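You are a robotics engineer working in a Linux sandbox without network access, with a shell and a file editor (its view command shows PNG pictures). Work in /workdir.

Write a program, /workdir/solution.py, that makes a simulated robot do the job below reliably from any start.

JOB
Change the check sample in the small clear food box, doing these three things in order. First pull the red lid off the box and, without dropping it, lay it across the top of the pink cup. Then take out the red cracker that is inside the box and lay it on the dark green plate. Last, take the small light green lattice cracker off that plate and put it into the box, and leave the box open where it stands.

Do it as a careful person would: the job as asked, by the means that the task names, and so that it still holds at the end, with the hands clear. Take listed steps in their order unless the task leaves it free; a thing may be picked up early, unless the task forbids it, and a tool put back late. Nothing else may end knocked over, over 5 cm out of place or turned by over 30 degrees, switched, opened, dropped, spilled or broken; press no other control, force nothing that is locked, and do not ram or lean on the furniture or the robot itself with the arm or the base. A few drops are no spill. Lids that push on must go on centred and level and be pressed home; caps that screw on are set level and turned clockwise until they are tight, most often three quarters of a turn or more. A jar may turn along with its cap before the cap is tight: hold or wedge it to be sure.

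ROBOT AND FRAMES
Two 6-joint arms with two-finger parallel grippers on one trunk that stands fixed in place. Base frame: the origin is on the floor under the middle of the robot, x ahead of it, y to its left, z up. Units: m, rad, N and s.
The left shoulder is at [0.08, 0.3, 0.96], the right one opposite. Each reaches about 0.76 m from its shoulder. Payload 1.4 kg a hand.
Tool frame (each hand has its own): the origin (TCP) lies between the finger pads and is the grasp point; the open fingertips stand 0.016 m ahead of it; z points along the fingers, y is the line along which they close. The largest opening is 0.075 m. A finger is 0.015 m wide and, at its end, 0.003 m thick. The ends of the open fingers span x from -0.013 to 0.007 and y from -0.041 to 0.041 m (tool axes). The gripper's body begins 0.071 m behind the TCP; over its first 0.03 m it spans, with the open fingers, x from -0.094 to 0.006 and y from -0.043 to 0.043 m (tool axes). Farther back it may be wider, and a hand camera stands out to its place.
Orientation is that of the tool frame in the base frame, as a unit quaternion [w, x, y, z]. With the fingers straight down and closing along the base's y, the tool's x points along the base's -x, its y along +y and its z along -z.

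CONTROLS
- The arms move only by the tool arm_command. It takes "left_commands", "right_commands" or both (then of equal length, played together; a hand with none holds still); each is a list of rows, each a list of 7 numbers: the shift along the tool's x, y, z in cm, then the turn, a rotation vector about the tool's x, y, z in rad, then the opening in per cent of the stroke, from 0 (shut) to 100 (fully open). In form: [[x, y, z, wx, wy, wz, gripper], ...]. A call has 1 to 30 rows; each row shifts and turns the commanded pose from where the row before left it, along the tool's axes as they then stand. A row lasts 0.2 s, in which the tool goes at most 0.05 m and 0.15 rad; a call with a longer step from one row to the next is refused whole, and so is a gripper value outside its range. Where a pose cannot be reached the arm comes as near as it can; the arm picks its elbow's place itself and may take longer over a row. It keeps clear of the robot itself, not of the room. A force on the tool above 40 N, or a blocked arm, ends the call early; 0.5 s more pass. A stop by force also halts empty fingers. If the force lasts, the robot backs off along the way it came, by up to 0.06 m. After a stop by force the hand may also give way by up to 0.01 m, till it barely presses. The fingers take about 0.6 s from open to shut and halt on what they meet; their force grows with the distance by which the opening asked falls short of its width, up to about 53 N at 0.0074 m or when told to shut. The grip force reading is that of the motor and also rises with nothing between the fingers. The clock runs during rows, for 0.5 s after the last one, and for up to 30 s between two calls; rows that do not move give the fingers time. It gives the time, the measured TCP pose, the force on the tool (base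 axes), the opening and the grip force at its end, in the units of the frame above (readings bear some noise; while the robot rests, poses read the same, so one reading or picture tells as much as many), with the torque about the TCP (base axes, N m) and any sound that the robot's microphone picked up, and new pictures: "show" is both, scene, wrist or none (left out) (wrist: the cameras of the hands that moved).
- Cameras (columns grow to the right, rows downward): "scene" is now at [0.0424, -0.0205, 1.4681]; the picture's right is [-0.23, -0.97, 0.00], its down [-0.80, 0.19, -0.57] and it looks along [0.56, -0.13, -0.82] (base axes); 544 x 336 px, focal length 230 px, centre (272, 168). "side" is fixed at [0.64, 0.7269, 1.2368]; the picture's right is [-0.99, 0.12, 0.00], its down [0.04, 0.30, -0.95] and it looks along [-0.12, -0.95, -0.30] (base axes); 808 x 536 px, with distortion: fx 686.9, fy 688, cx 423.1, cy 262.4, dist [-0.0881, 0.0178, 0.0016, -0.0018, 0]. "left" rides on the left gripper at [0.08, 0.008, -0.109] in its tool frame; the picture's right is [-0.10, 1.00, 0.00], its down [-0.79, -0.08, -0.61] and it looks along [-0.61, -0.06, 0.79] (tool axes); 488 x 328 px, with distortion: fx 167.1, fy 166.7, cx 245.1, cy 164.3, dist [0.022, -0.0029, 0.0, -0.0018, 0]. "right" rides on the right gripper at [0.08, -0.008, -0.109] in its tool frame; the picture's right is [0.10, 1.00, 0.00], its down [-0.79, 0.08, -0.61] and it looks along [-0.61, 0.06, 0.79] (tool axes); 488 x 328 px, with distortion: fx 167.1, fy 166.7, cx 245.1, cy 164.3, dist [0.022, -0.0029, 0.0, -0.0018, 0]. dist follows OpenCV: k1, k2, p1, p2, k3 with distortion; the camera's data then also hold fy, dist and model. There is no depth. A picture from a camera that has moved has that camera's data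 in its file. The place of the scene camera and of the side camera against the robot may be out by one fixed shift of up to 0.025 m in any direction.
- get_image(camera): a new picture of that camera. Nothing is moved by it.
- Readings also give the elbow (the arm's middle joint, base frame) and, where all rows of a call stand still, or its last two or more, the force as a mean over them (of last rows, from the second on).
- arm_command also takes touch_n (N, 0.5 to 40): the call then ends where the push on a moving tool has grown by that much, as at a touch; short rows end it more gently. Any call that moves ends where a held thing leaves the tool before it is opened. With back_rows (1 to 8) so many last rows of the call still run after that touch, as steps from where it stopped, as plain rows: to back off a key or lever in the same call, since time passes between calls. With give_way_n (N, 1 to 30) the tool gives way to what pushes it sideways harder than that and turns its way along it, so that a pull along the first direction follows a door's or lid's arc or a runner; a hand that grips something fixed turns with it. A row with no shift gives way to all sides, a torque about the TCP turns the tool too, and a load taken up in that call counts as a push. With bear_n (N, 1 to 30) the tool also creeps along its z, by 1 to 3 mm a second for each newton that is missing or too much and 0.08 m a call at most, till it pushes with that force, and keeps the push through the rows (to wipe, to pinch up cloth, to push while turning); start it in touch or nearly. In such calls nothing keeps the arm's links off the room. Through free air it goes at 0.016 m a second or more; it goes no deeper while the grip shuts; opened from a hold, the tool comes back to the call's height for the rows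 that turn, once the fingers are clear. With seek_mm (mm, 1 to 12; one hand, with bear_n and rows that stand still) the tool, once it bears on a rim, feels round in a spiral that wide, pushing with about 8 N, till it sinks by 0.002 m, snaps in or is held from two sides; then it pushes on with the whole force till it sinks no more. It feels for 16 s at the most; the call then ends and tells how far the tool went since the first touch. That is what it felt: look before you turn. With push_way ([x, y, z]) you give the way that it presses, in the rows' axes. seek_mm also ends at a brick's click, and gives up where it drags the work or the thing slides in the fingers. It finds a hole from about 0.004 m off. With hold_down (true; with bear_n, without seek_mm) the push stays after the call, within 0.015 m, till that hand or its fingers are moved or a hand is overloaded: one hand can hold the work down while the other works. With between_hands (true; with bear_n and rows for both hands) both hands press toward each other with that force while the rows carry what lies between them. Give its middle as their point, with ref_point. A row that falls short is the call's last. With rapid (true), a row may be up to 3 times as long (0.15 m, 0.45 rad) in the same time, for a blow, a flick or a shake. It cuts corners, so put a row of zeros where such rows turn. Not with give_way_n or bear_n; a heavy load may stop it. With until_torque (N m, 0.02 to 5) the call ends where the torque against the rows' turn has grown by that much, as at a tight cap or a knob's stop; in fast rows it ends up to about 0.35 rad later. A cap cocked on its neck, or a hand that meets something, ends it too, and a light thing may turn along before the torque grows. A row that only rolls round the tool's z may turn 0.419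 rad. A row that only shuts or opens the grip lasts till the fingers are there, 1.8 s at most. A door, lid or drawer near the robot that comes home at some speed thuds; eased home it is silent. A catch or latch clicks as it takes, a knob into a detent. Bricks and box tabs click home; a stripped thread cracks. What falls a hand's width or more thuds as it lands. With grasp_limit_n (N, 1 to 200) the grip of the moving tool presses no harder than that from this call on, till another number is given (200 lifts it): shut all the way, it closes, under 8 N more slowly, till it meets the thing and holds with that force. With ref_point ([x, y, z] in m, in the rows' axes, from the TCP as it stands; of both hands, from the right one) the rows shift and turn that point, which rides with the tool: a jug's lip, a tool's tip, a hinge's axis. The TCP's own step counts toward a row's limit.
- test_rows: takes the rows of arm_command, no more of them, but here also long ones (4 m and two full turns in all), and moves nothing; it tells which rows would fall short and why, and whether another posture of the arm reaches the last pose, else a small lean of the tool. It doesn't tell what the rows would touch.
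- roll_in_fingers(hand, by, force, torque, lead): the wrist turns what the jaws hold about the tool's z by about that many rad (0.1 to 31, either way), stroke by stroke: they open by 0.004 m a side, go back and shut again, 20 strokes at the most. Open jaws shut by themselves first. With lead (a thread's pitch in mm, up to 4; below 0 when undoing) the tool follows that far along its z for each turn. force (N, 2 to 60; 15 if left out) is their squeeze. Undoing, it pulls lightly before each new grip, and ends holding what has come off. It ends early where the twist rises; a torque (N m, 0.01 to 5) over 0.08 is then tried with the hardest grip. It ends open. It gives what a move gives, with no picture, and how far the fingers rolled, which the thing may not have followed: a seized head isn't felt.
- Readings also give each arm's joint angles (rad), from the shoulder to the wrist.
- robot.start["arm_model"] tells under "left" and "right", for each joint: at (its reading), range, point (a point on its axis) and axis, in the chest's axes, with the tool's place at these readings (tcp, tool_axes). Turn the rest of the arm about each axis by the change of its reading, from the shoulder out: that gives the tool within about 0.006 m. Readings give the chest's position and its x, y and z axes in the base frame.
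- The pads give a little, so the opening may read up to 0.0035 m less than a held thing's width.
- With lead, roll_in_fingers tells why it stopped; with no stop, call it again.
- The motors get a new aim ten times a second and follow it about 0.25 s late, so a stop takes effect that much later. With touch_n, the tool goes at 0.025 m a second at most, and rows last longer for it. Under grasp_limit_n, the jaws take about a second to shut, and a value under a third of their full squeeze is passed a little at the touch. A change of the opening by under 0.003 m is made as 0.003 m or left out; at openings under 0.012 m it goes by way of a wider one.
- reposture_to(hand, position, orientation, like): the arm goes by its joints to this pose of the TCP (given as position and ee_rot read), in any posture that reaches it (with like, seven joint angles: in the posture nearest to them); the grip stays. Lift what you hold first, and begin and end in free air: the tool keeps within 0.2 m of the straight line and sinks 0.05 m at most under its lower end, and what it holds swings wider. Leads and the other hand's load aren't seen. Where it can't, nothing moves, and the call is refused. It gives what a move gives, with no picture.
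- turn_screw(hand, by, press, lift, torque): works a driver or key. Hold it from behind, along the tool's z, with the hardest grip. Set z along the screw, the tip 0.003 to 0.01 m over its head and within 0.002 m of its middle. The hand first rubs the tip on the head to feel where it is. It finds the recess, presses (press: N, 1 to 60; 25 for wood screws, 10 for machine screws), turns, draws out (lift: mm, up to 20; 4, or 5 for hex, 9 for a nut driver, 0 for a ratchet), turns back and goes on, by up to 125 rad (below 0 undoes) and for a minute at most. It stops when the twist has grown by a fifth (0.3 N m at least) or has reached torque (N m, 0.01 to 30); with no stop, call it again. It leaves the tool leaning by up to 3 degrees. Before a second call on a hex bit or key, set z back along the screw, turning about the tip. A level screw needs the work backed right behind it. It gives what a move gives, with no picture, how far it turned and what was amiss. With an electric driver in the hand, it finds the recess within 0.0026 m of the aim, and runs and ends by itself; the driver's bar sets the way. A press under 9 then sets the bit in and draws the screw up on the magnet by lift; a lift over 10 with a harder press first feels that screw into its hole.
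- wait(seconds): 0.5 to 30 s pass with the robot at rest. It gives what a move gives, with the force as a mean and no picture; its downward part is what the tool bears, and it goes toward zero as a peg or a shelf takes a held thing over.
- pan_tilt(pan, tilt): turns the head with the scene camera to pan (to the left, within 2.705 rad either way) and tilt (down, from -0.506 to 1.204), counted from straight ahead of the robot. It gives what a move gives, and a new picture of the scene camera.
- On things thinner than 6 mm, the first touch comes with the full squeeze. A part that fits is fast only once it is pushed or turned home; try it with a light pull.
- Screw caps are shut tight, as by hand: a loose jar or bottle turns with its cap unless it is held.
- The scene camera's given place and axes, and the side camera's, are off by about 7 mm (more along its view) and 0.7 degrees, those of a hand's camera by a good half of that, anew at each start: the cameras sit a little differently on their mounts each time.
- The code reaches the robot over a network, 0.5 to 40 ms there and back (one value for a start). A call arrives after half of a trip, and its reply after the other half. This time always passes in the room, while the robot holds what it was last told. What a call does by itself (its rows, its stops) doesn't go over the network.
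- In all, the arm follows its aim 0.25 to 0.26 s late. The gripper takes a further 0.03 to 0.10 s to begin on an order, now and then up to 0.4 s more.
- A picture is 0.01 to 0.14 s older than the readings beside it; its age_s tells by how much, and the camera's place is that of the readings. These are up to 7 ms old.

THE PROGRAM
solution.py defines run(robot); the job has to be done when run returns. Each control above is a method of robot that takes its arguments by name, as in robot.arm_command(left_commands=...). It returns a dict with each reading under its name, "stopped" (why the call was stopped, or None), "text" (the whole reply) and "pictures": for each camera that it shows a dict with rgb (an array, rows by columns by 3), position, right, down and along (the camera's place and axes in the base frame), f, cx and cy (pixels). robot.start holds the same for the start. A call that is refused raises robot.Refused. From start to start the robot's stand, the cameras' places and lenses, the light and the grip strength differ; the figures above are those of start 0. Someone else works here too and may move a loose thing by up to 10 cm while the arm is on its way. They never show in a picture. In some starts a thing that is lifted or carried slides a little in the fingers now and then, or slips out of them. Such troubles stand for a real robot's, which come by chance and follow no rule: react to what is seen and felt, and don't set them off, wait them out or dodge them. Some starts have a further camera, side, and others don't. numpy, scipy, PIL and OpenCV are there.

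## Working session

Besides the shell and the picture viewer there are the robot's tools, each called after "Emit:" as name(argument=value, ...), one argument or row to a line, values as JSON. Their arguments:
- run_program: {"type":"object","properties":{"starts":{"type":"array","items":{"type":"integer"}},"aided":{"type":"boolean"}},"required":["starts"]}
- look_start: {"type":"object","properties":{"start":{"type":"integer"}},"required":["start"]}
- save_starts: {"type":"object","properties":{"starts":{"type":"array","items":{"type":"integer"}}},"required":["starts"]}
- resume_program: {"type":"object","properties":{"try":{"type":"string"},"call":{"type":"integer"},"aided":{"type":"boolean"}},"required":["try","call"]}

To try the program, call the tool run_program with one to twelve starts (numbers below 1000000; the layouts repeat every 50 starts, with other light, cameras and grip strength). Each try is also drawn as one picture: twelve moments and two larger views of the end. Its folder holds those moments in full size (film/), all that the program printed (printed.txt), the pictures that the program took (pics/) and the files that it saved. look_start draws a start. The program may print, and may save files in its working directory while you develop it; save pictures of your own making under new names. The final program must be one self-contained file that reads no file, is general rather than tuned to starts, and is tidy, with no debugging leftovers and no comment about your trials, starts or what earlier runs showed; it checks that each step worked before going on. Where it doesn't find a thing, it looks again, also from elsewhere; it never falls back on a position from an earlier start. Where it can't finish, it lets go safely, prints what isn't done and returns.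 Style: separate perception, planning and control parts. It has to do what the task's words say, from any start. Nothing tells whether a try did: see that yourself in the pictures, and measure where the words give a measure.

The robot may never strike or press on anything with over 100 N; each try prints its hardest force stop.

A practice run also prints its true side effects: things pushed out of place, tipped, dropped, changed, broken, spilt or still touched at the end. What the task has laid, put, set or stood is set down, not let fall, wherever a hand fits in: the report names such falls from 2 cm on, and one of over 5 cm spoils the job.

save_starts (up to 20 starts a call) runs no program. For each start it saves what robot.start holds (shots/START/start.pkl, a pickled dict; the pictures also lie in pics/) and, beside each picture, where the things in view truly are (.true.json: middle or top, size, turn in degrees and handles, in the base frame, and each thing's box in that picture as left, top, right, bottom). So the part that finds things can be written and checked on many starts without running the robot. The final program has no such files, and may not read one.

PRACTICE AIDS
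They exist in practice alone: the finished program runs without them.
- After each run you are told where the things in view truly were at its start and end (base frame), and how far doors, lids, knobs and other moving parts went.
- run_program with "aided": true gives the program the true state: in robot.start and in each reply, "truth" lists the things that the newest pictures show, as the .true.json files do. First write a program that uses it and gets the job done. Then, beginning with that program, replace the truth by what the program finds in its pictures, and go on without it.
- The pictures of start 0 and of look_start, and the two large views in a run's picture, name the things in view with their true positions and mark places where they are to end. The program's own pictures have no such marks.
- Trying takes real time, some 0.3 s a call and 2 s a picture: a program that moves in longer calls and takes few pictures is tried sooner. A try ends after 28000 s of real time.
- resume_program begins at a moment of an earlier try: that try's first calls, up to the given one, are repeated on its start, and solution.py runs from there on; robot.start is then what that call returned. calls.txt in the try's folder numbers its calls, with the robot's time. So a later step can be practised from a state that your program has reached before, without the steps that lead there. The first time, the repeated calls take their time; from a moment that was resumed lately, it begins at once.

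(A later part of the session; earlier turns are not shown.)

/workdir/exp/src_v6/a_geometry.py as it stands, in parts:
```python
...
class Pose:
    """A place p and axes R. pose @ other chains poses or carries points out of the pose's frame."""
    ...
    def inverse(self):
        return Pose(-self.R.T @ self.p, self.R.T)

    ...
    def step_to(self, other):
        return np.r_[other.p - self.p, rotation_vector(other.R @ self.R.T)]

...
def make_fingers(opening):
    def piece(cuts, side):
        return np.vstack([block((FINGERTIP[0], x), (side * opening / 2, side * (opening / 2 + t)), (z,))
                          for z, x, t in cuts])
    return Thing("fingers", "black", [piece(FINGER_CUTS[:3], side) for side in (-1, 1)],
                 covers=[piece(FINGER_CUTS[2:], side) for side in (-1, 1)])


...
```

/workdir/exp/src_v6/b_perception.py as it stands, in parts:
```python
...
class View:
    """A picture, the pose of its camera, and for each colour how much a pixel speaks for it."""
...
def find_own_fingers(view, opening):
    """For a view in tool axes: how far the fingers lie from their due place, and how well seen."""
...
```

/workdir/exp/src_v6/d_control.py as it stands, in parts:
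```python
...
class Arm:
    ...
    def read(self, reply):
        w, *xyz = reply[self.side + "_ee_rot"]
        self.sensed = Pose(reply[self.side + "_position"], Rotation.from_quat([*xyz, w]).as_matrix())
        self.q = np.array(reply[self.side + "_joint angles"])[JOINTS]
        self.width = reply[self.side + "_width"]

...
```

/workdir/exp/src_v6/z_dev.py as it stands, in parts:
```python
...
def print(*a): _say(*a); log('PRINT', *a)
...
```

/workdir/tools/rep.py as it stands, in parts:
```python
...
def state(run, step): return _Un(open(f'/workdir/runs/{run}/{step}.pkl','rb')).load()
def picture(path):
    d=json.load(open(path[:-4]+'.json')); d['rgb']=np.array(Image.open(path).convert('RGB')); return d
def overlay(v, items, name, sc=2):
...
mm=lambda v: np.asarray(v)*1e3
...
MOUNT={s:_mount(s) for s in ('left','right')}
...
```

Emit:
run_program(
  starts=[319,318,321],
  aided=true,
)

```text
start 319: the program ran to its end; ended at 321 s after 280 calls; force stops 0; side effects: none; picture: runs/063_start319/film.png
truly, at the start (base frame, m): food box middle [0.45, 0.13, 0.83], turned 0.0 degrees; cracker middle [0.45, 0.13, 0.812], turned -90.0 degrees; side plate middle [0.46, -0.08, 0.81], turned -90.0 degrees; cracker middle [0.46, -0.08, 0.814], turned -90.0 degrees; lid middle [0.45, 0.13, 0.859], turned 0.0 degrees; marker pen middle [0.58, -0.251, 0.808], turned -90.0 degrees; marker cap middle [0.632, -0.251, 0.809], turned -90.0 degrees; top left chest drawer middle [0.504, 0.294, 0.644], slid to 0.0 (shut 0.0, open 0.343); dial middle [0.66, -0.2, 0.848], turned to 0.0 degrees (shut 0.0, open 355.0); kitchen timer middle [0.66, -0.2, 0.817], turned -90.0 degrees; plastic cup middle [0.61, 0.05, 0.85], turned -90.0 degrees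; top right chest drawer middle [0.504, -0.094, 0.644], slid to 0.0 (shut 0.0, open 0.343); tumbler middle [0.73, 0.43, 0.846], turned -90.0 degrees
truly, at the end (base frame, m): food box middle [0.457, 0.123, 0.83], turned -6.0 degrees; cracker middle [0.441, -0.039, 0.814], turned -97.0 degrees; side plate middle [0.46, -0.08, 0.81], turned -90.0 degrees; cracker middle [0.454, 0.133, 0.815], turned -168.0 degrees; marker pen middle [0.58, -0.251, 0.808], turned -90.0 degrees; marker cap middle [0.632, -0.251, 0.809], turned -90.0 degrees; dial middle [0.66, -0.2, 0.848], turned to 0.0 degrees (shut 0.0, open 355.0); kitchen timer middle [0.66, -0.2, 0.817], turned -90.0 degrees; lid middle [0.614, 0.048, 0.898], turned -5.0 degrees; plastic cup middle [0.61, 0.05, 0.85], turned -90.0 degrees; top left chest drawer middle [0.504, 0.294, 0.644], slid to 0.0 (shut 0.0, open 0.343); tumbler middle [0.73, 0.43, 0.846], turned -90.0 degrees
truly, parts that move: top left chest drawer slides from 0 (shut) to 343 (open) mm: 0 at the start, 0 to 0 on the way, 0 at the end; dial turns from 0 (shut) to 355 (open) degrees: 0 at the start, 0 to 0 on the way, 0 at the end; top right chest drawer slides from 0 (shut) to 343 (open) mm: 0 at the start, 0 to 0 on the way, 0 at the end; middle left chest drawer slides from 0 (shut) to 343 (open) mm: 0 at the start, 0 to 0 on the way, 0 at the end; middle right chest drawer slides from 0 (shut) to 343 (open) mm: 0 at the start, 0 to 0 on the way, 0 at the end
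Trying again: the fingers have missed the red cracker.
Trying again: the fingers have missed the red cracker.
Trying again: the fingers have missed the red cracker.
Trying again: the fingers have missed the green cracker.
Trying again: the left hand has lost what it held.
The lid lies on the cup, the red cracker on the plate, the green one in the open box.

start 318: the program ran to its end; ended at 230 s after 208 calls; force stops 0; side effects: none; picture: runs/063_start318/film.png
truly, at the start (base frame, m): food box middle [0.5, 0.03, 0.83], turned 0.0 degrees; cracker middle [0.5, 0.03, 0.812], turned -90.0 degrees; side plate middle [0.51, -0.18, 0.81], turned -90.0 degrees; cracker middle [0.51, -0.18, 0.814], turned -90.0 degrees; marker pen middle [0.63, -0.351, 0.808], turned -90.0 degrees; lid middle [0.5, 0.03, 0.859], turned 0.0 degrees; top left chest drawer middle [0.554, 0.194, 0.644], slid to 0.0 (shut 0.0, open 0.343); top right chest drawer middle [0.554, -0.194, 0.644], slid to 0.0 (shut 0.0, open 0.343); dial middle [0.71, -0.3, 0.848], turned to 0.0 degrees (shut 0.0, open 355.0); kitchen timer middle [0.71, -0.3, 0.817], turned -90.0 degrees; plastic cup middle [0.66, -0.05, 0.85], turned -90.0 degrees; tumbler middle [0.78, 0.33, 0.846], turned -90.0 degrees; dish cloth middle [0.582, 0.638, 0.801], its own corners [[0.478, 0.747, 0.801], [0.472, 0.54, 0.801], [0.681, 0.533, 0.801], [0.686, 0.74, 0.802]], 100% lying open
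truly, at the end (base frame, m): food box middle [0.497, 0.03, 0.83], turned -14.0 degrees; cracker middle [0.486, -0.149, 0.814], turned -102.0 degrees; side plate middle [0.51, -0.18, 0.81], turned -90.0 degrees; cracker middle [0.497, 0.037, 0.812], turned -90.0 degrees; marker pen middle [0.63, -0.351, 0.808], turned -90.0 degrees; marker cap middle [0.682, -0.351, 0.809], turned -90.0 degrees; dial middle [0.71, -0.3, 0.848], turned to 0.0 degrees (shut 0.0, open 355.0); kitchen timer middle [0.71, -0.3, 0.817], turned -90.0 degrees; lid middle [0.662, -0.051, 0.898], turned -5.0 degrees; plastic cup middle [0.66, -0.05, 0.85], turned -90.0 degrees; top right chest drawer middle [0.554, -0.194, 0.644], slid to 0.0 (shut 0.0, open 0.343); top left chest drawer middle [0.554, 0.194, 0.644], slid to 0.0 (shut 0.0, open 0.343); dish cloth middle [0.582, 0.638, 0.801], its own corners [[0.478, 0.747, 0.801], [0.472, 0.54, 0.801], [0.681, 0.533, 0.801], [0.686, 0.74, 0.802]], 100% lying open
truly, parts that move: top left chest drawer slides from 0 (shut) to 343 (open) mm: 0 at the start, 0 to 0 on the way, 0 at the end; top right chest drawer slides from 0 (shut) to 343 (open) mm: 0 at the start, 0 to 0 on the way, 0 at the end; dial turns from 0 (shut) to 355 (open) degrees: 0 at the start, 0 to 0 on the way, 0 at the end; middle left chest drawer slides from 0 (shut) to 343 (open) mm: 0 at the start, 0 to 0 on the way, 0 at the end; middle right chest drawer slides from 0 (shut) to 343 (open) mm: 0 at the start, 0 to 0 on the way, 0 at the end
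The lid lies on the cup, the red cracker on the plate, the green one in the open box.

start 321: the program ran to its end; ended at 211 s after 189 calls; force stops 0; side effects: none; picture: runs/063_start321/film.png
truly, at the start (base frame, m): food box middle [0.4, 0.08, 0.83], turned 0.0 degrees; cracker middle [0.4, 0.08, 0.812], turned -90.0 degrees; side plate middle [0.41, -0.13, 0.81], turned -90.0 degrees; cracker middle [0.41, -0.13, 0.814], turned -90.0 degrees; marker pen middle [0.53, -0.301, 0.808], turned -90.0 degrees; marker cap middle [0.582, -0.301, 0.809], turned -90.0 degrees; dial middle [0.61, -0.25, 0.848], turned to 0.0 degrees (shut 0.0, open 355.0); lid middle [0.4, 0.08, 0.859], turned 0.0 degrees; kitchen timer middle [0.61, -0.25, 0.817], turned -90.0 degrees; top left chest drawer middle [0.454, 0.244, 0.644], slid to 0.0 (shut 0.0, open 0.343); top right chest drawer middle [0.454, -0.144, 0.644], slid to 0.0 (shut 0.0, open 0.343); tumbler middle [0.68, 0.38, 0.846], turned -90.0 degrees; plastic cup middle [0.56, 0.0, 0.85], turned -90.0 degrees; dish cloth middle [0.482, 0.688, 0.801], its own corners [[0.378, 0.797, 0.801], [0.372, 0.59, 0.801], [0.581, 0.583, 0.801], [0.586, 0.79, 0.802]], 100% lying open
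truly, at the end (base frame, m): food box middle [0.403, 0.071, 0.83], turned -7.0 degrees; cracker middle [0.386, -0.092, 0.814], turned -103.0 degrees; side plate middle [0.41, -0.13, 0.81], turned -90.0 degrees; cracker middle [0.411, 0.072, 0.812], turned -79.0 degrees; marker pen middle [0.53, -0.301, 0.808], turned -90.0 degrees; marker cap middle [0.582, -0.301, 0.809], turned -90.0 degrees; dial middle [0.61, -0.25, 0.848], turned to 0.0 degrees (shut 0.0, open 355.0); kitchen timer middle [0.61, -0.25, 0.817], turned -90.0 degrees; tumbler middle [0.68, 0.38, 0.846], turned -90.0 degrees; lid middle [0.562, -0.001, 0.898], turned -9.0 degrees; top left chest drawer middle [0.454, 0.244, 0.644], slid to 0.0 (shut 0.0, open 0.343); plastic cup middle [0.56, 0.0, 0.85], turned -90.0 degrees; top right chest drawer middle [0.454, -0.144, 0.644], slid to 0.0 (shut 0.0, open 0.343); dish cloth middle [0.482, 0.688, 0.801], its own corners [[0.378, 0.797, 0.801], [0.372, 0.59, 0.801], [0.581, 0.583, 0.801], [0.586, 0.79, 0.802]], 100% lying open
truly, parts that move: dial turns from 0 (shut) to 355 (open) degrees: 0 at the start, 0 to 0 on the way, 0 at the end; top left chest drawer slides from 0 (shut) to 343 (open) mm: 0 at the start, 0 to 0 on the way, 0 at the end; top right chest drawer slides from 0 (shut) to 343 (open) mm: 0 at the start, 0 to 0 on the way, 0 at the end; middle left chest drawer slides from 0 (shut) to 343 (open) mm: 0 at the start, 0 to 0 on the way, 0 at the end; middle right chest drawer slides from 0 (shut) to 343 (open) mm: 0 at the start, 0 to 0 on the way, 0 at the end
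Trying again: the cup has been moved.
The lid lies on the cup, the red cracker on the plate, the green one in the open box.
```

```bash
cd /workdir && sed -n '/== take_out_red/,$p' runs/063_start319/log.txt | head -44 | cut -c1-200; ls runs/063_start319/b*; python3 - <<'EOF'
import cv2,glob,numpy as np
fs=sorted(glob.glob('/workdir/runs/063_start319/b*.jpg'))[:12]
ims=[]
for f in fs:
    im=cv2.imread(f)[160:480,330:650]; im=cv2.resize(np.clip(im*1.4,0,255).astype(np.uint8),None,fx=1.5,fy=1.5); cv2.putText(im,f[-9:],(2,14),0,.5,(0,255,255),1); ims.append(im)
while len(ims)%4: ims.append(ims[0]*0)
cv2.imwrite('/tmp/m.png',np.vstack([np.hstack(ims[i:i+4]) for i in range(0,len(ims),4)]))
EOF
```

```text
== take_out_red call 112 t 114.2
[118] look l err [-6.5  2.2 -3.1] [ 4.8  2.1 -1.5] seen blp box [445.7 133.4 803.6] y-3.2 plate [450.5 -78. ] tip [400.3 157.3 964.3] food box*[457 132 830] y-4 t0
[119] settle l n1 miss [2.  0.  0.1] [-0.1 -0.4 -0.2] q [0.26, 0.46, 1.52, 1.01, 1.16, -1.32]
[120] look l err [-13.6  -2.   -8.5] [ 3.6  1.3 -2. ] seen blp box [444.8 133.5 803.6] y-3.7 plate [450.5 -77.7] tip [438.  162.  889.9] food box*[457 132 830] y-4 t0
      spot red True [446.1 131.7 807.6] red*[458 130 812] y-95 t0
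[122] settle l n2 miss [ 0.5 -0.1 -0.3] [0.2 0.2 0. ] q [0.27, 0.55, 1.44, 1.03, 1.18, -1.31]
[123] look l err [-12.4  -0.8  -9.4] [ 3.4  1.2 -1.9] seen blp box [444.8 132.8 803.6] y-3.7 plate [450.8 -78.5] tip [449.2 156.7 875.3] food box*[457 132 830] y-4 t0
      spot red True [446.8 131.8 807.6] red*[458 130 812] y-95 t0
[127] settle l n4 miss [ 0.4  0.2 -0.6] [ 0.1 -0.1 -0.1] q [0.32, 0.6, 1.55, 0.85, 1.19, -1.26]
[128] look l err [-11.3   0.7 -11.2] [ 3.2  1.6 -1.8] seen blp box [444.8 134.6 803.6] y-3.2 plate [452.7 -85.9] tip [448.7 140.3 827.1] food box*[457 132 830] y-4 t0
      spot red True [447.6 135.4 807.6] red*[458 130 812] y-95 t0
[130] settle l n2 miss [-0.6  0.7 -0.3] [-0.1 -0.1  0.3] q [0.33, 0.62, 1.59, 0.78, 1.2, -1.24]
      bottom a tip [447.1 136.1 810.4] mount [-1.7  3.2  1.3] 0.47 red*[458 130 812] y-95 t0 green*[460 -80 814] y-90 t0 food box*[457 132 830] y-4 t0
[132] jaws l 0.0002
      bottom b tip [445.9 136.6 807.8] mount [-1.7  3.2  1.3] 0.47 red*[458 119 812] y-101 t0 green*[460 -80 814] y-90 t0 food box*[457 132 830] y-4 t0
PRINT Trying again: the fingers have missed the red cracker.
[134] jaws l 0.0426
[136] settle l n1 miss [ 2.2 -1.3  2. ] [-0.3 -0.1 -0. ] q [0.26, 0.52, 1.39, 1.1, 1.18, -1.32]
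[137] look l err [-14.2  -2.3  -9.2] [ 3.6  1.5 -1.8] seen blp box [444.2 132.  803.6] y-3.7 plate [450.8 -79.9] tip [448.8 161.9 899.2] food box*[457 132 830] y-4 t0
      spot red True [445.2 118.9 807.6] red*[458 119 812] y-101 t0
[138] settle l n1 miss [2.1 0.7 0.8] [ 0.1 -0.5 -0.1] q [0.23, 0.51, 1.43, 1.06, 1.11, -1.35]
[139] look l err [-14.3  -3.8  -9.5] [ 3.5  1.4 -1.9] seen blp box [444.4 132.7 803.6] y-3.6 plate [450.8 -79.4] tip [449.8 158.7 893.3] food box*[457 132 830] y-4 t0
      spot red True [445.4 118.5 807.6] red*[458 119 812] y-101 t0
[144] settle l n5 miss [ 1.2  0.1 -0.9] [ 0.1 -0.3  0.1] q [0.25, 0.53, 1.48, 0.98, 1.11, -1.32]
[145] look l err [-13.9  -2.9 -10.8] [ 3.4  1.2 -1.9] seen blp box [443.4 132.6 803.6] y-3.6 plate [450.6 -80.7] tip [449.2 151.9 872.4] food box*[457 132 830] y-4 t0
      spot red True [444.8 120.  807.6] red*[458 119 812] y-101 t0
[148] settle l n3 miss [-0.5 -0.1 -1.4] [ 0.   0.3 -0.1] q [0.3, 0.59, 1.57, 0.83, 1.12, -1.27]
[149] look l err [-14.1  -2.7  -9.7] [ 2.7  1.4 -2.9] seen blp box [440.6 131.2 803.6] y-4.3 plate [ 451.6 -114.3] tip [444.7 132.  828.7] food box*[457 132 830] y-4 t0
      spot red True [443.  119.  807.6] red*[458 119 812] y-101 t0
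[156] settle l n7 miss [ 1.5  1.3 -0.9] [-0.2 -0.1  0.3] q [0.32, 0.61, 1.62, 0.73, 1.14, -1.22]
      bottom a tip [444.8 124.2 809.8] mount [-1.7  3.2  1.3] 0.47 red*[458 119 812] y-101 t0 green*[460 -80 814] y-90 t0 food box*[457 132 830] y-4 t0
[158] jaws l 0.0
      bottom b tip [445.6 124.  811. ] mount [-1.7  3.2  1.3] 0.47 red*[460 110 812] y-114 t0 green*[460 -80 814] y-90 t0 food box*[457 130 830] y-4 t0
PRINT Trying again: the fingers have missed the red cracker.
[160] jaws l 0.0428
[162] settle l n1 miss [-0.3 -1.1  1. ] [-0.3 -0.1 -0.3] q [0.25, 0.51, 1.43, 1.06, 1.12, -1.33]
[163] look l err [-13.3  -0.6 -10.3] [ 3.4  1.3 -1.6] seen blp box [444.1 130.8 803.6] y-3.6 plate [450.7 -79.6] tip [446.3 156.6 893.3] food box*[457 130 830] y-4 t0
      spot red True [447.2 110.8 807.6] red*[460 110 812] y-114 t0
[164] settle l n1 miss [0.7 1.1 1.5] [-0.2 -0.7 -0.1] q [0.27, 0.54, 1.46, 0.99, 1.12, -1.31]
[165] look l err [-12.5  -1.3 -10.1] [ 3.3  1.  -1.8] seen blp box [443.9 130.8 803.6] y-3.9 plate [450.7 -80.3] tip [451.  143.6 876.3] food box*[457 130 830] y-4 t0
      spot red True [448.2 111.1 807.6] red*[460 110 812] y-114 t0
[168] settle l n3 miss [ 0.6 -0.4 -0.3] [-0.  -0.1 -0. ] q [0.32, 0.61, 1.54, 0.82, 1.12, -1.25]
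[169] look l err [-13.7  -2.2 -11.4] [ 2.3  1.2 -2.9] seen blp box [442.5 129.4 803.6] y-4.7 plate [ 451.7 -127.2] tip [448.3 121.6 827.5] food box*[457 130 830] y-4 t0
      spot red True [446.1 109.3 807.6] red*[460 110 812] y-114 t0
runs/063_start319/b131a.jpg
runs/063_start319/b133b.jpg
runs/063_start319/b157a.jpg
runs/063_start319/b159b.jpg
runs/063_start319/b173a.jpg
runs/063_start319/b175b.jpg
runs/063_start319/b185a.jpg
runs/063_start319/b187b.jpg
runs/063_start319/b229a.jpg
runs/063_start319/b231b.jpg
runs/063_start319/b246a.jpg
runs/063_start319/b248b.jpg
runs/063_start319/b260a.jpg
runs/063_start319/b262b.jpg
runs/063_start319/bring_lid_to_cup.pkl
```

View /tmp/m.png

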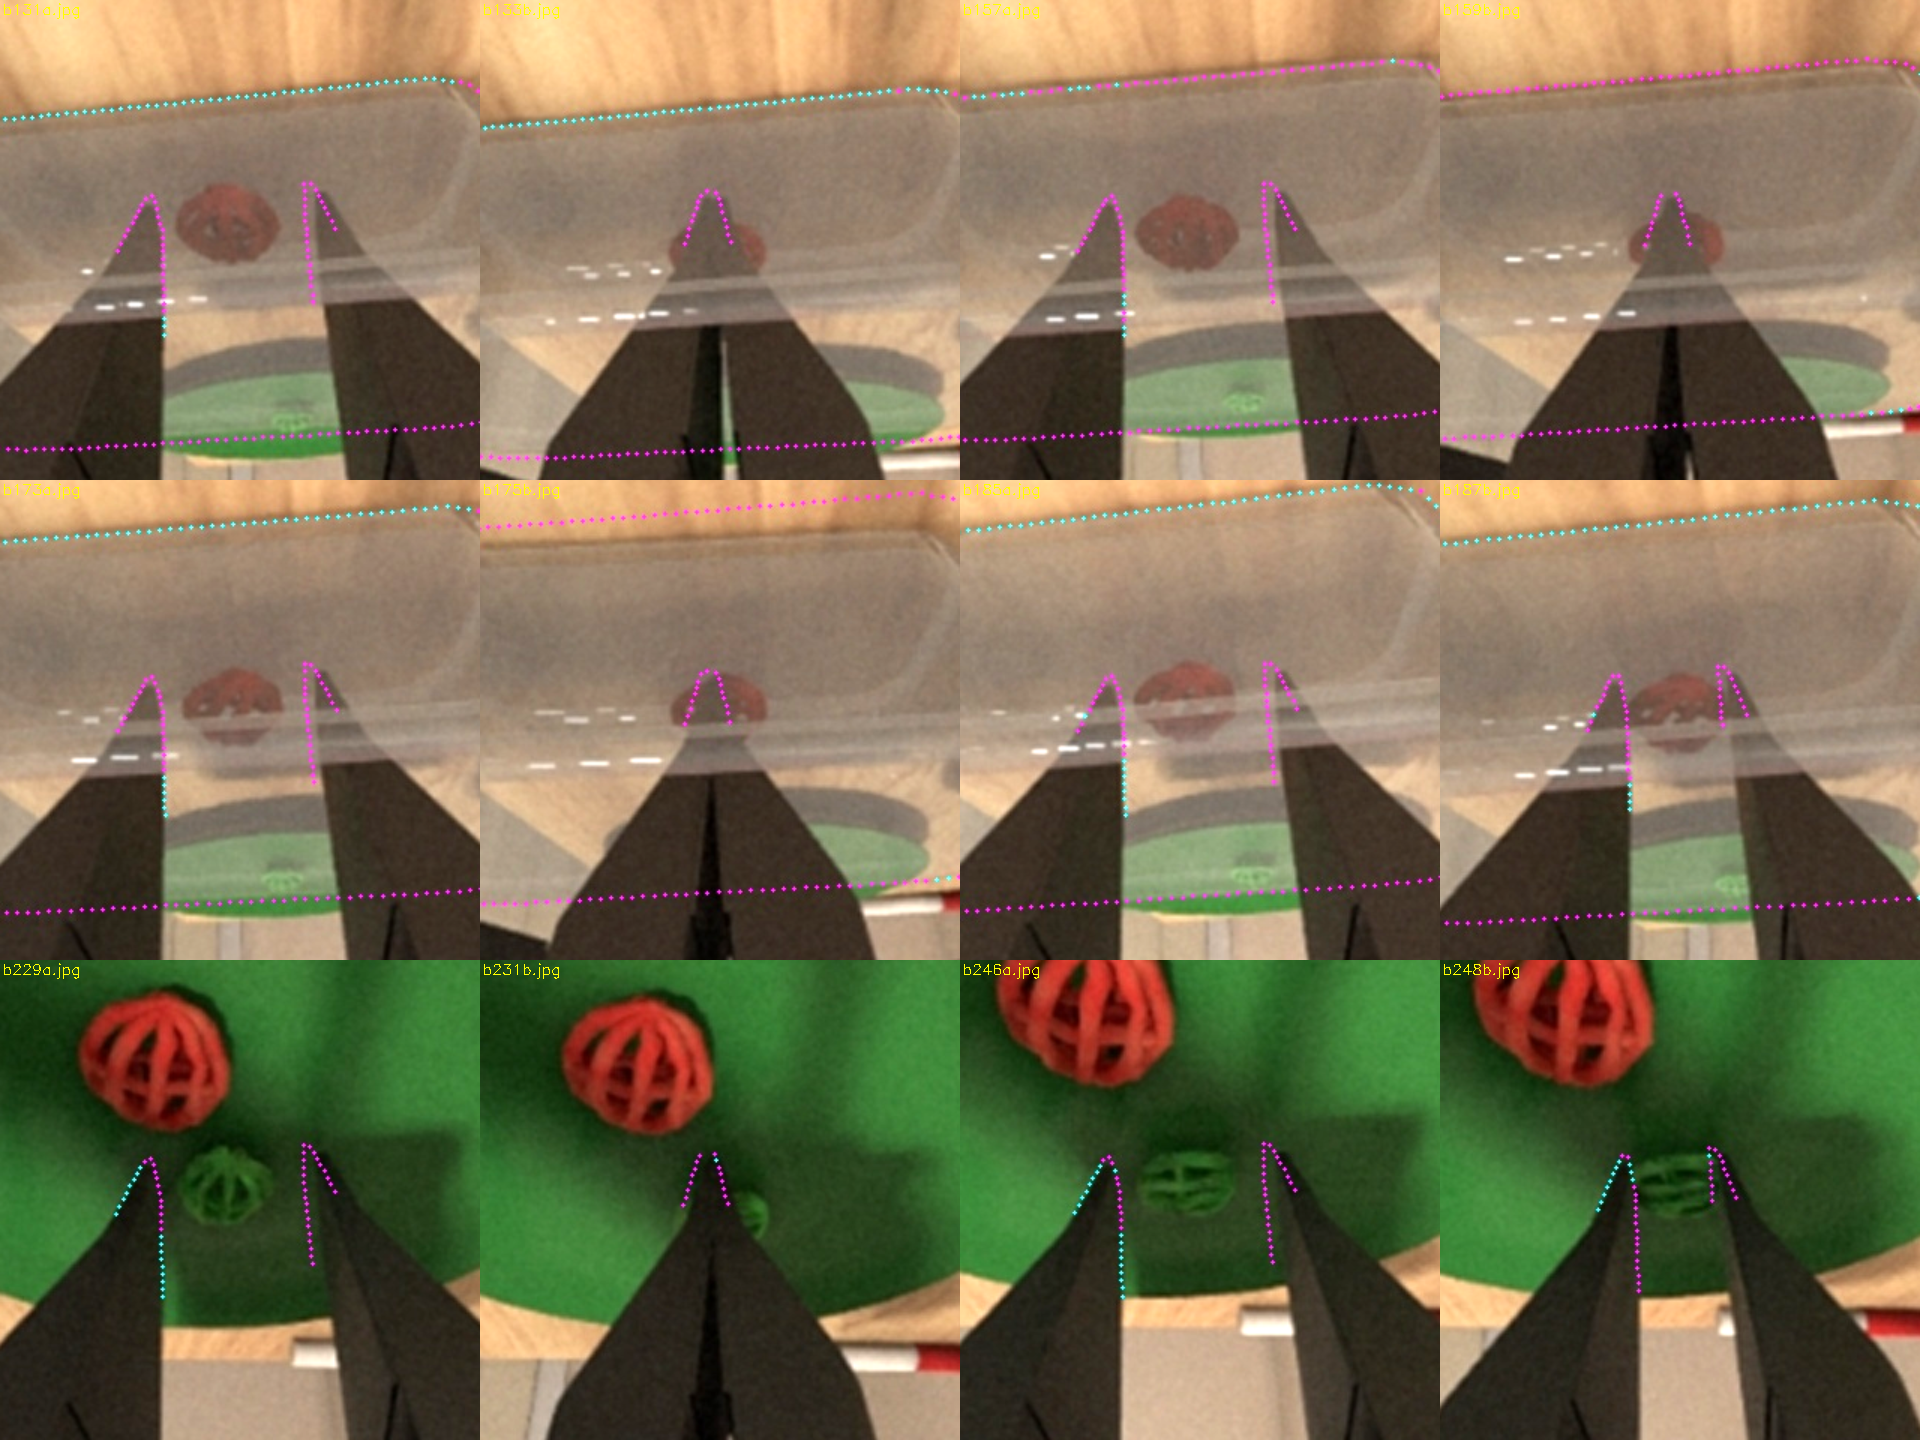

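```bash
cd /workdir && cat > tools/mount.py <<'EOF'
exec(open('/workdir/tools/rep.py').read())
from multiprocessing import Pool
if len(sys.argv)>1: exec(open(sys.argv[1]).read())
D={}
for d in sorted(glob.glob('/workdir/runs/0[3-6]*_start*')):
    if os.path.exists(d+'/pics/000_left.png'): D[int(d.split('start')[-1])]=d
def job(a):
    s,side=a
    v=View(picture(f'{D[s]}/pics/000_{side}.png')); v.pose=MOUNT[side]
    shift,sup=find_own_fingers(v,0.0749)
    overlay(v,[(make_fingers(0.0749),Pose(shift))],f'/tmp/mt_{s}_{side}.jpg',2)
    return shift,sup
jobs=[(s,side) for s in sorted(D) for side in ('left','right')]
with Pool(2) as p: R=p.map(job,jobs)
for side in ('left','right'):
    S=np.array([r[0] for j,r in zip(jobs,R) if j[1]==side]); U=np.array([r[1] for j,r in zip(jobs,R) if j[1]==side])
    print(side,len(S),'mean',mm(S[U>.8].mean(0)),'sd',mm(S[U>.8].std(0)),'support',np.round(np.percentile(U,[0,5,10,25,50,75])*100))
for j,r in zip(jobs,R):
    if r[1]<0.85: print(j,mm(r[0]),round(r[1],2))
EOF
OMP_NUM_THREADS=1 python3 tools/mount.py
```

```text
left 73 mean [-1.  -0.3 -0.5] sd [3.  2.3 4. ] support [93. 93. 95. 95. 96. 97.]
right 73 mean [-0.3  0.6  0.3] sd [2.8 2.4 3.4] support [44. 59. 62. 71. 75. 83.]
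(0, 'right') [-3.2 -1.7  2.7] 0.72
(1, 'right') [ 2.7 -1.7 -6.8] 0.81
(2, 'right') [ 4.2 -1.2 -0.7] 0.8
(3, 'right') [ 4.8 -4.  -1.7] 0.69
(5, 'right') [-5.6 -3.  -1.4] 0.74
(6, 'right') [ 2.9 -0.2 -1.6] 0.77
(8, 'right') [4.  0.8 4.2] 0.76
(9, 'right') [-0.3  1.1 -3. ] 0.7
(11, 'right') [ 2.4  1.9 -1.6] 0.73
(12, 'right') [-0.1 -3.3 -1.3] 0.85
(13, 'right') [ 5.9 -2.5  0.5] 0.79
(14, 'right') [ 5.7  4.6 -3.5] 0.7
(15, 'right') [-0.8 -0.5 -4.7] 0.6
(17, 'right') [-0.3 -0.6  0.5] 0.75
(18, 'right') [ 2.   2.8 -6.6] 0.72
(20, 'right') [ 6.   2.2 -6.4] 0.75
(21, 'right') [2.1 0.6 0.4] 0.71
(23, 'right') [ 9.1 -6.2 -3.4] 0.58
(24, 'right') [-5.5  1.   7.7] 0.8
(37, 'right') [ 4.1 -1.1 -0.9] 0.65
(39, 'right') [-5.5  0.9  1.6] 0.73
(40, 'right') [1.9 3.5 1.5] 0.64
(41, 'right') [ 3.5 -2.4 -3.9] 0.7
(43, 'right') [-1.1 -2.  -7. ] 0.76
(44, 'right') [ 5.2  2.5 -2.2] 0.8
(45, 'right') [-0.6  3.4  0.9] 0.61
(47, 'right') [ 3.1  0.1 -2.5] 0.75
(48, 'right') [-4.8 -2.7  7.9] 0.75
(100, 'right') [ 0.3 -5.5 -2.4] 0.75
(101, 'right') [-3.4  1.4  7.2] 0.72
(102, 'right') [-0.5 -0.8  2.4] 0.82
(103, 'right') [-1.9 -0.3  5.7] 0.68
(104, 'right') [8.1 1.9 1. ] 0.47
(105, 'right') [ 3.8  1.9 -9.5] 0.61
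(106, 'right') [3.9 0.  2.1] 0.72
(107, 'right') [ 0.2  3.2 -2.7] 0.81
(108, 'right') [ 1.5  1.5 -5.1] 0.77
(109, 'right') [3.4 1.6 0.3] 0.72
(111, 'right') [ 3.1  1.  -2.7] 0.82
(226, 'right') [-0.5  3.9 -0.7] 0.83
(227, 'right') [ 2.   3.6 -4.3] 0.74
(229, 'right') [ 0.7 -2.6 -1.2] 0.44
(231, 'right') [ 3.6  1.1 -3.1] 0.74
(232, 'right') [ 2.8 -1.8 -1. ] 0.6
(234, 'right') [1.6 1.2 0.2] 0.66
(235, 'right') [-2.4  1.1  0.9] 0.74
(236, 'right') [-0.2 -1.4 -3.1] 0.65
(312, 'right') [-1.8  2.3  5.4] 0.8
(313, 'right') [-1.7 -2.8 -0.7] 0.83
(314, 'right') [-1.5 -0.8  1.3] 0.8
(315, 'right') [ 0.5  0.4 -0.7] 0.71
(317, 'right') [-2.8  0.7  2.2] 0.77
(318, 'right') [ 0.5 -1.9 -0.4] 0.78
(319, 'right') [ 1.  -2.4  0.3] 0.81
(320, 'right') [ 2.  -0.3 -0.9] 0.75
(321, 'right') [ 5.4 -1.4  1.9] 0.71
(349, 'right') [ 5.5 -1.3 -6.2] 0.54
```

```bash
cd /workdir && cat > /tmp/t.py <<'EOF'
exec(open('/workdir/tools/rep.py').read())
for d in sorted(glob.glob('/workdir/runs/06[013]_start*')):
    run=os.path.basename(d); A,_=state(run,'find_things'); w=A['Workplace']; row=run
    for arm in (w.left,w.right):
        pic=picture(f'{d}/pics/000_{arm.side}.png'); v=View(pic); m=arm.sensed.inverse()@v.pose
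        st=MOUNT[arm.side].step_to(m); v.pose=m; sh,su=find_own_fingers(v,arm.width)
        row+=f' | {arm.side[0]} w{arm.width} f{pic["f"]:.0f} dm {mm(st[:3])} {np.degrees(st[3:])} run {mm(arm.mount_shift)} {arm.mount_support:.2f} off {mm(-sh)} {su:.2f}'
    print(row)
EOF
python3 /tmp/t.py
```

```text
060_start37 | l w0.0751 f167 dm [ 1.1 -1.  -0.2] [ 0.1  0.2 -0. ] run [-1.   3.2  1. ] 0.98 off [-1.   3.2  1. ] 0.98 | r w0.0751 f167 dm [ 1.3 -0.4  0.3] [ 0.2  0.2 -0.1] run [-5.4  1.8 -0. ] 0.65 off [-5.4  1.8 -0. ] 0.65
060_start38 | l w0.075 f167 dm [0.3 1.2 0.1] [-0.1 -0.  -0. ] run [ 3.6  1.5 -1.4] 0.95 off [ 3.6  1.5 -1.4] 0.95 | r w0.075 f167 dm [0.  0.3 0. ] [ 0.1  0.1 -0.1] run [ 2.3 -2.4 -2.7] 0.88 off [ 2.3 -2.4 -2.7] 0.88
060_start39 | l w0.075 f167 dm [0.7 0.4 0. ] [ 0.1  0.  -0.2] run [-4.5 -3.1  0.5] 0.98 off [-4.5 -3.1  0.5] 0.98 | r w0.075 f167 dm [0.4 0.3 0.4] [ 0.2 -0.1 -0.1] run [ 5.5 -0.9 -1.9] 0.77 off [ 5.5 -0.9 -1.9] 0.77
060_start40 | l w0.075 f167 dm [1.9 1.2 0.2] [ 0.1  0.1 -0.1] run [ 0.9  2.6 -1.6] 0.98 off [ 0.9  2.6 -1.6] 0.98 | r w0.075 f167 dm [0.6 1.3 0. ] [ 0.1  0.1 -0.1] run [-2.5 -4.8 -1.9] 0.62 off [-2.5 -4.8 -1.9] 0.62
060_start41 | l w0.0749 f167 dm [2.3 1.  0.7] [ 0.1 -0.1 -0.1] run [-2.6 -4.3  6.9] 0.93 off [-2.6 -4.3  6.9] 0.93 | r w0.0749 f167 dm [1.  1.  0.2] [ 0.1 -0.1 -0.1] run [-4.4  1.4  3.7] 0.72 off [-4.4  1.4  3.7] 0.72
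060_start42 | l w0.075 f167 dm [0.8 1.2 0.3] [ 0.2  0.1 -0.2] run [ 6.9 -1.3 -1.3] 0.93 off [ 6.9 -1.3 -1.3] 0.93 | r w0.075 f167 dm [0.1 0.6 0.5] [ 0.1  0.1 -0.2] run [ 3.  -3.2 -2. ] 0.95 off [ 3.  -3.2 -2. ] 0.95
061_start43 | l w0.075 f167 dm [2.2 0.1 0.1] [ 0.1  0.1 -0.1] run [-1.9  0.5  1.3] 0.95 off [-1.9  0.5  1.3] 0.95 | r w0.075 f167 dm [1.5 0.7 0.3] [ 0.2 -0.  -0.1] run [-0.2  1.4  6.3] 0.74 off [-0.2  1.4  6.3] 0.74
061_start44 | l w0.075 f167 dm [ 0.2  0.1 -0.2] [ 0.   0.2 -0.1] run [-6.5  4.   4.8] 0.95 off [-6.5  4.   4.8] 0.95 | r w0.075 f167 dm [ 0.1 -0.2  0. ] [ 0.   0.1 -0.1] run [-5.4 -2.4  1.9] 0.78 off [-5.4 -2.4  1.9] 0.78
061_start45 | l w0.0751 f167 dm [2.  0.7 0.6] [ 0.2 -0.  -0.2] run [-4.2  0.6 -0.3] 1.00 off [-4.2  0.6 -0.3] 1.00 | r w0.0751 f167 dm [0.4 0.8 0.2] [ 0.1  0.1 -0.1] run [ 0.2 -4.  -1.4] 0.60 off [ 0.2 -4.  -1.4] 0.60
061_start46 | l w0.0749 f167 dm [1.9 1.1 0.6] [ 0.1  0.2 -0.1] run [ 3.7  0.3 -4.8] 0.96 off [ 3.7  0.3 -4.8] 0.96 | r w0.0749 f167 dm [0.6 1.1 0.2] [ 0.2  0.2 -0.1] run [-2.  -5.3 -3.7] 0.91 off [-2.  -5.3 -3.7] 0.91
061_start47 | l w0.075 f167 dm [ 1.6 -0.4  0.5] [-0.  0.  0.] run [ 1.1  2.3 -0. ] 0.95 off [ 1.1  2.3 -0. ] 0.95 | r w0.075 f167 dm [ 1.2 -0.1  0.5] [ 0.   0.1 -0.1] run [-4.3 -0.1  1.8] 0.77 off [-4.3 -0.1  1.8] 0.77
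061_start48 | l w0.075 f167 dm [0.9 1.3 0.5] [ 0.1  0.  -0. ] run [-5.1 -0.6  4.9] 0.97 off [-5.1 -0.6  4.9] 0.97 | r w0.075 f167 dm [-0.3  1.   0.8] [ 0.   0.1 -0.1] run [ 5.   1.7 -9. ] 0.73 off [ 5.   1.7 -9. ] 0.73
063_start318 | l w0.0751 f167 dm [ 1.1 -0.8  0.4] [ 0.1  0.1 -0.1] run [ 3.4 -1.7  1.1] 0.98 off [ 3.4 -1.7  1.1] 0.98 | r w0.0751 f167 dm [ 1.  -0.1  0.2] [ 0.2 -0.  -0.2] run [-1.3  2.1 -0.1] 0.78 off [-1.3  2.1 -0.1] 0.78
063_start319 | l w0.075 f167 dm [2.4 1.1 0.4] [ 0.  0. -0.] run [-1.7  3.2  1.3] 0.47 off [-1.7  3.2  1.3] 0.47 | r w0.075 f167 dm [0.9 1.1 0.1] [0.2 0.1 0. ] run [-2.   1.6 -0.9] 0.81 off [-2.   1.6 -0.9] 0.81
063_start321 | l w0.0749 f167 dm [2.5 0.6 0.3] [ 0.2  0.2 -0. ] run [-2.8  2.9  1.2] 0.95 off [-2.8  2.9  1.2] 0.95 | r w0.0749 f167 dm [1.2 0.6 0. ] [ 0.2  0.2 -0.1] run [-7.   0.9 -2.4] 0.71 off [-7.   0.9 -2.4] 0.71
```

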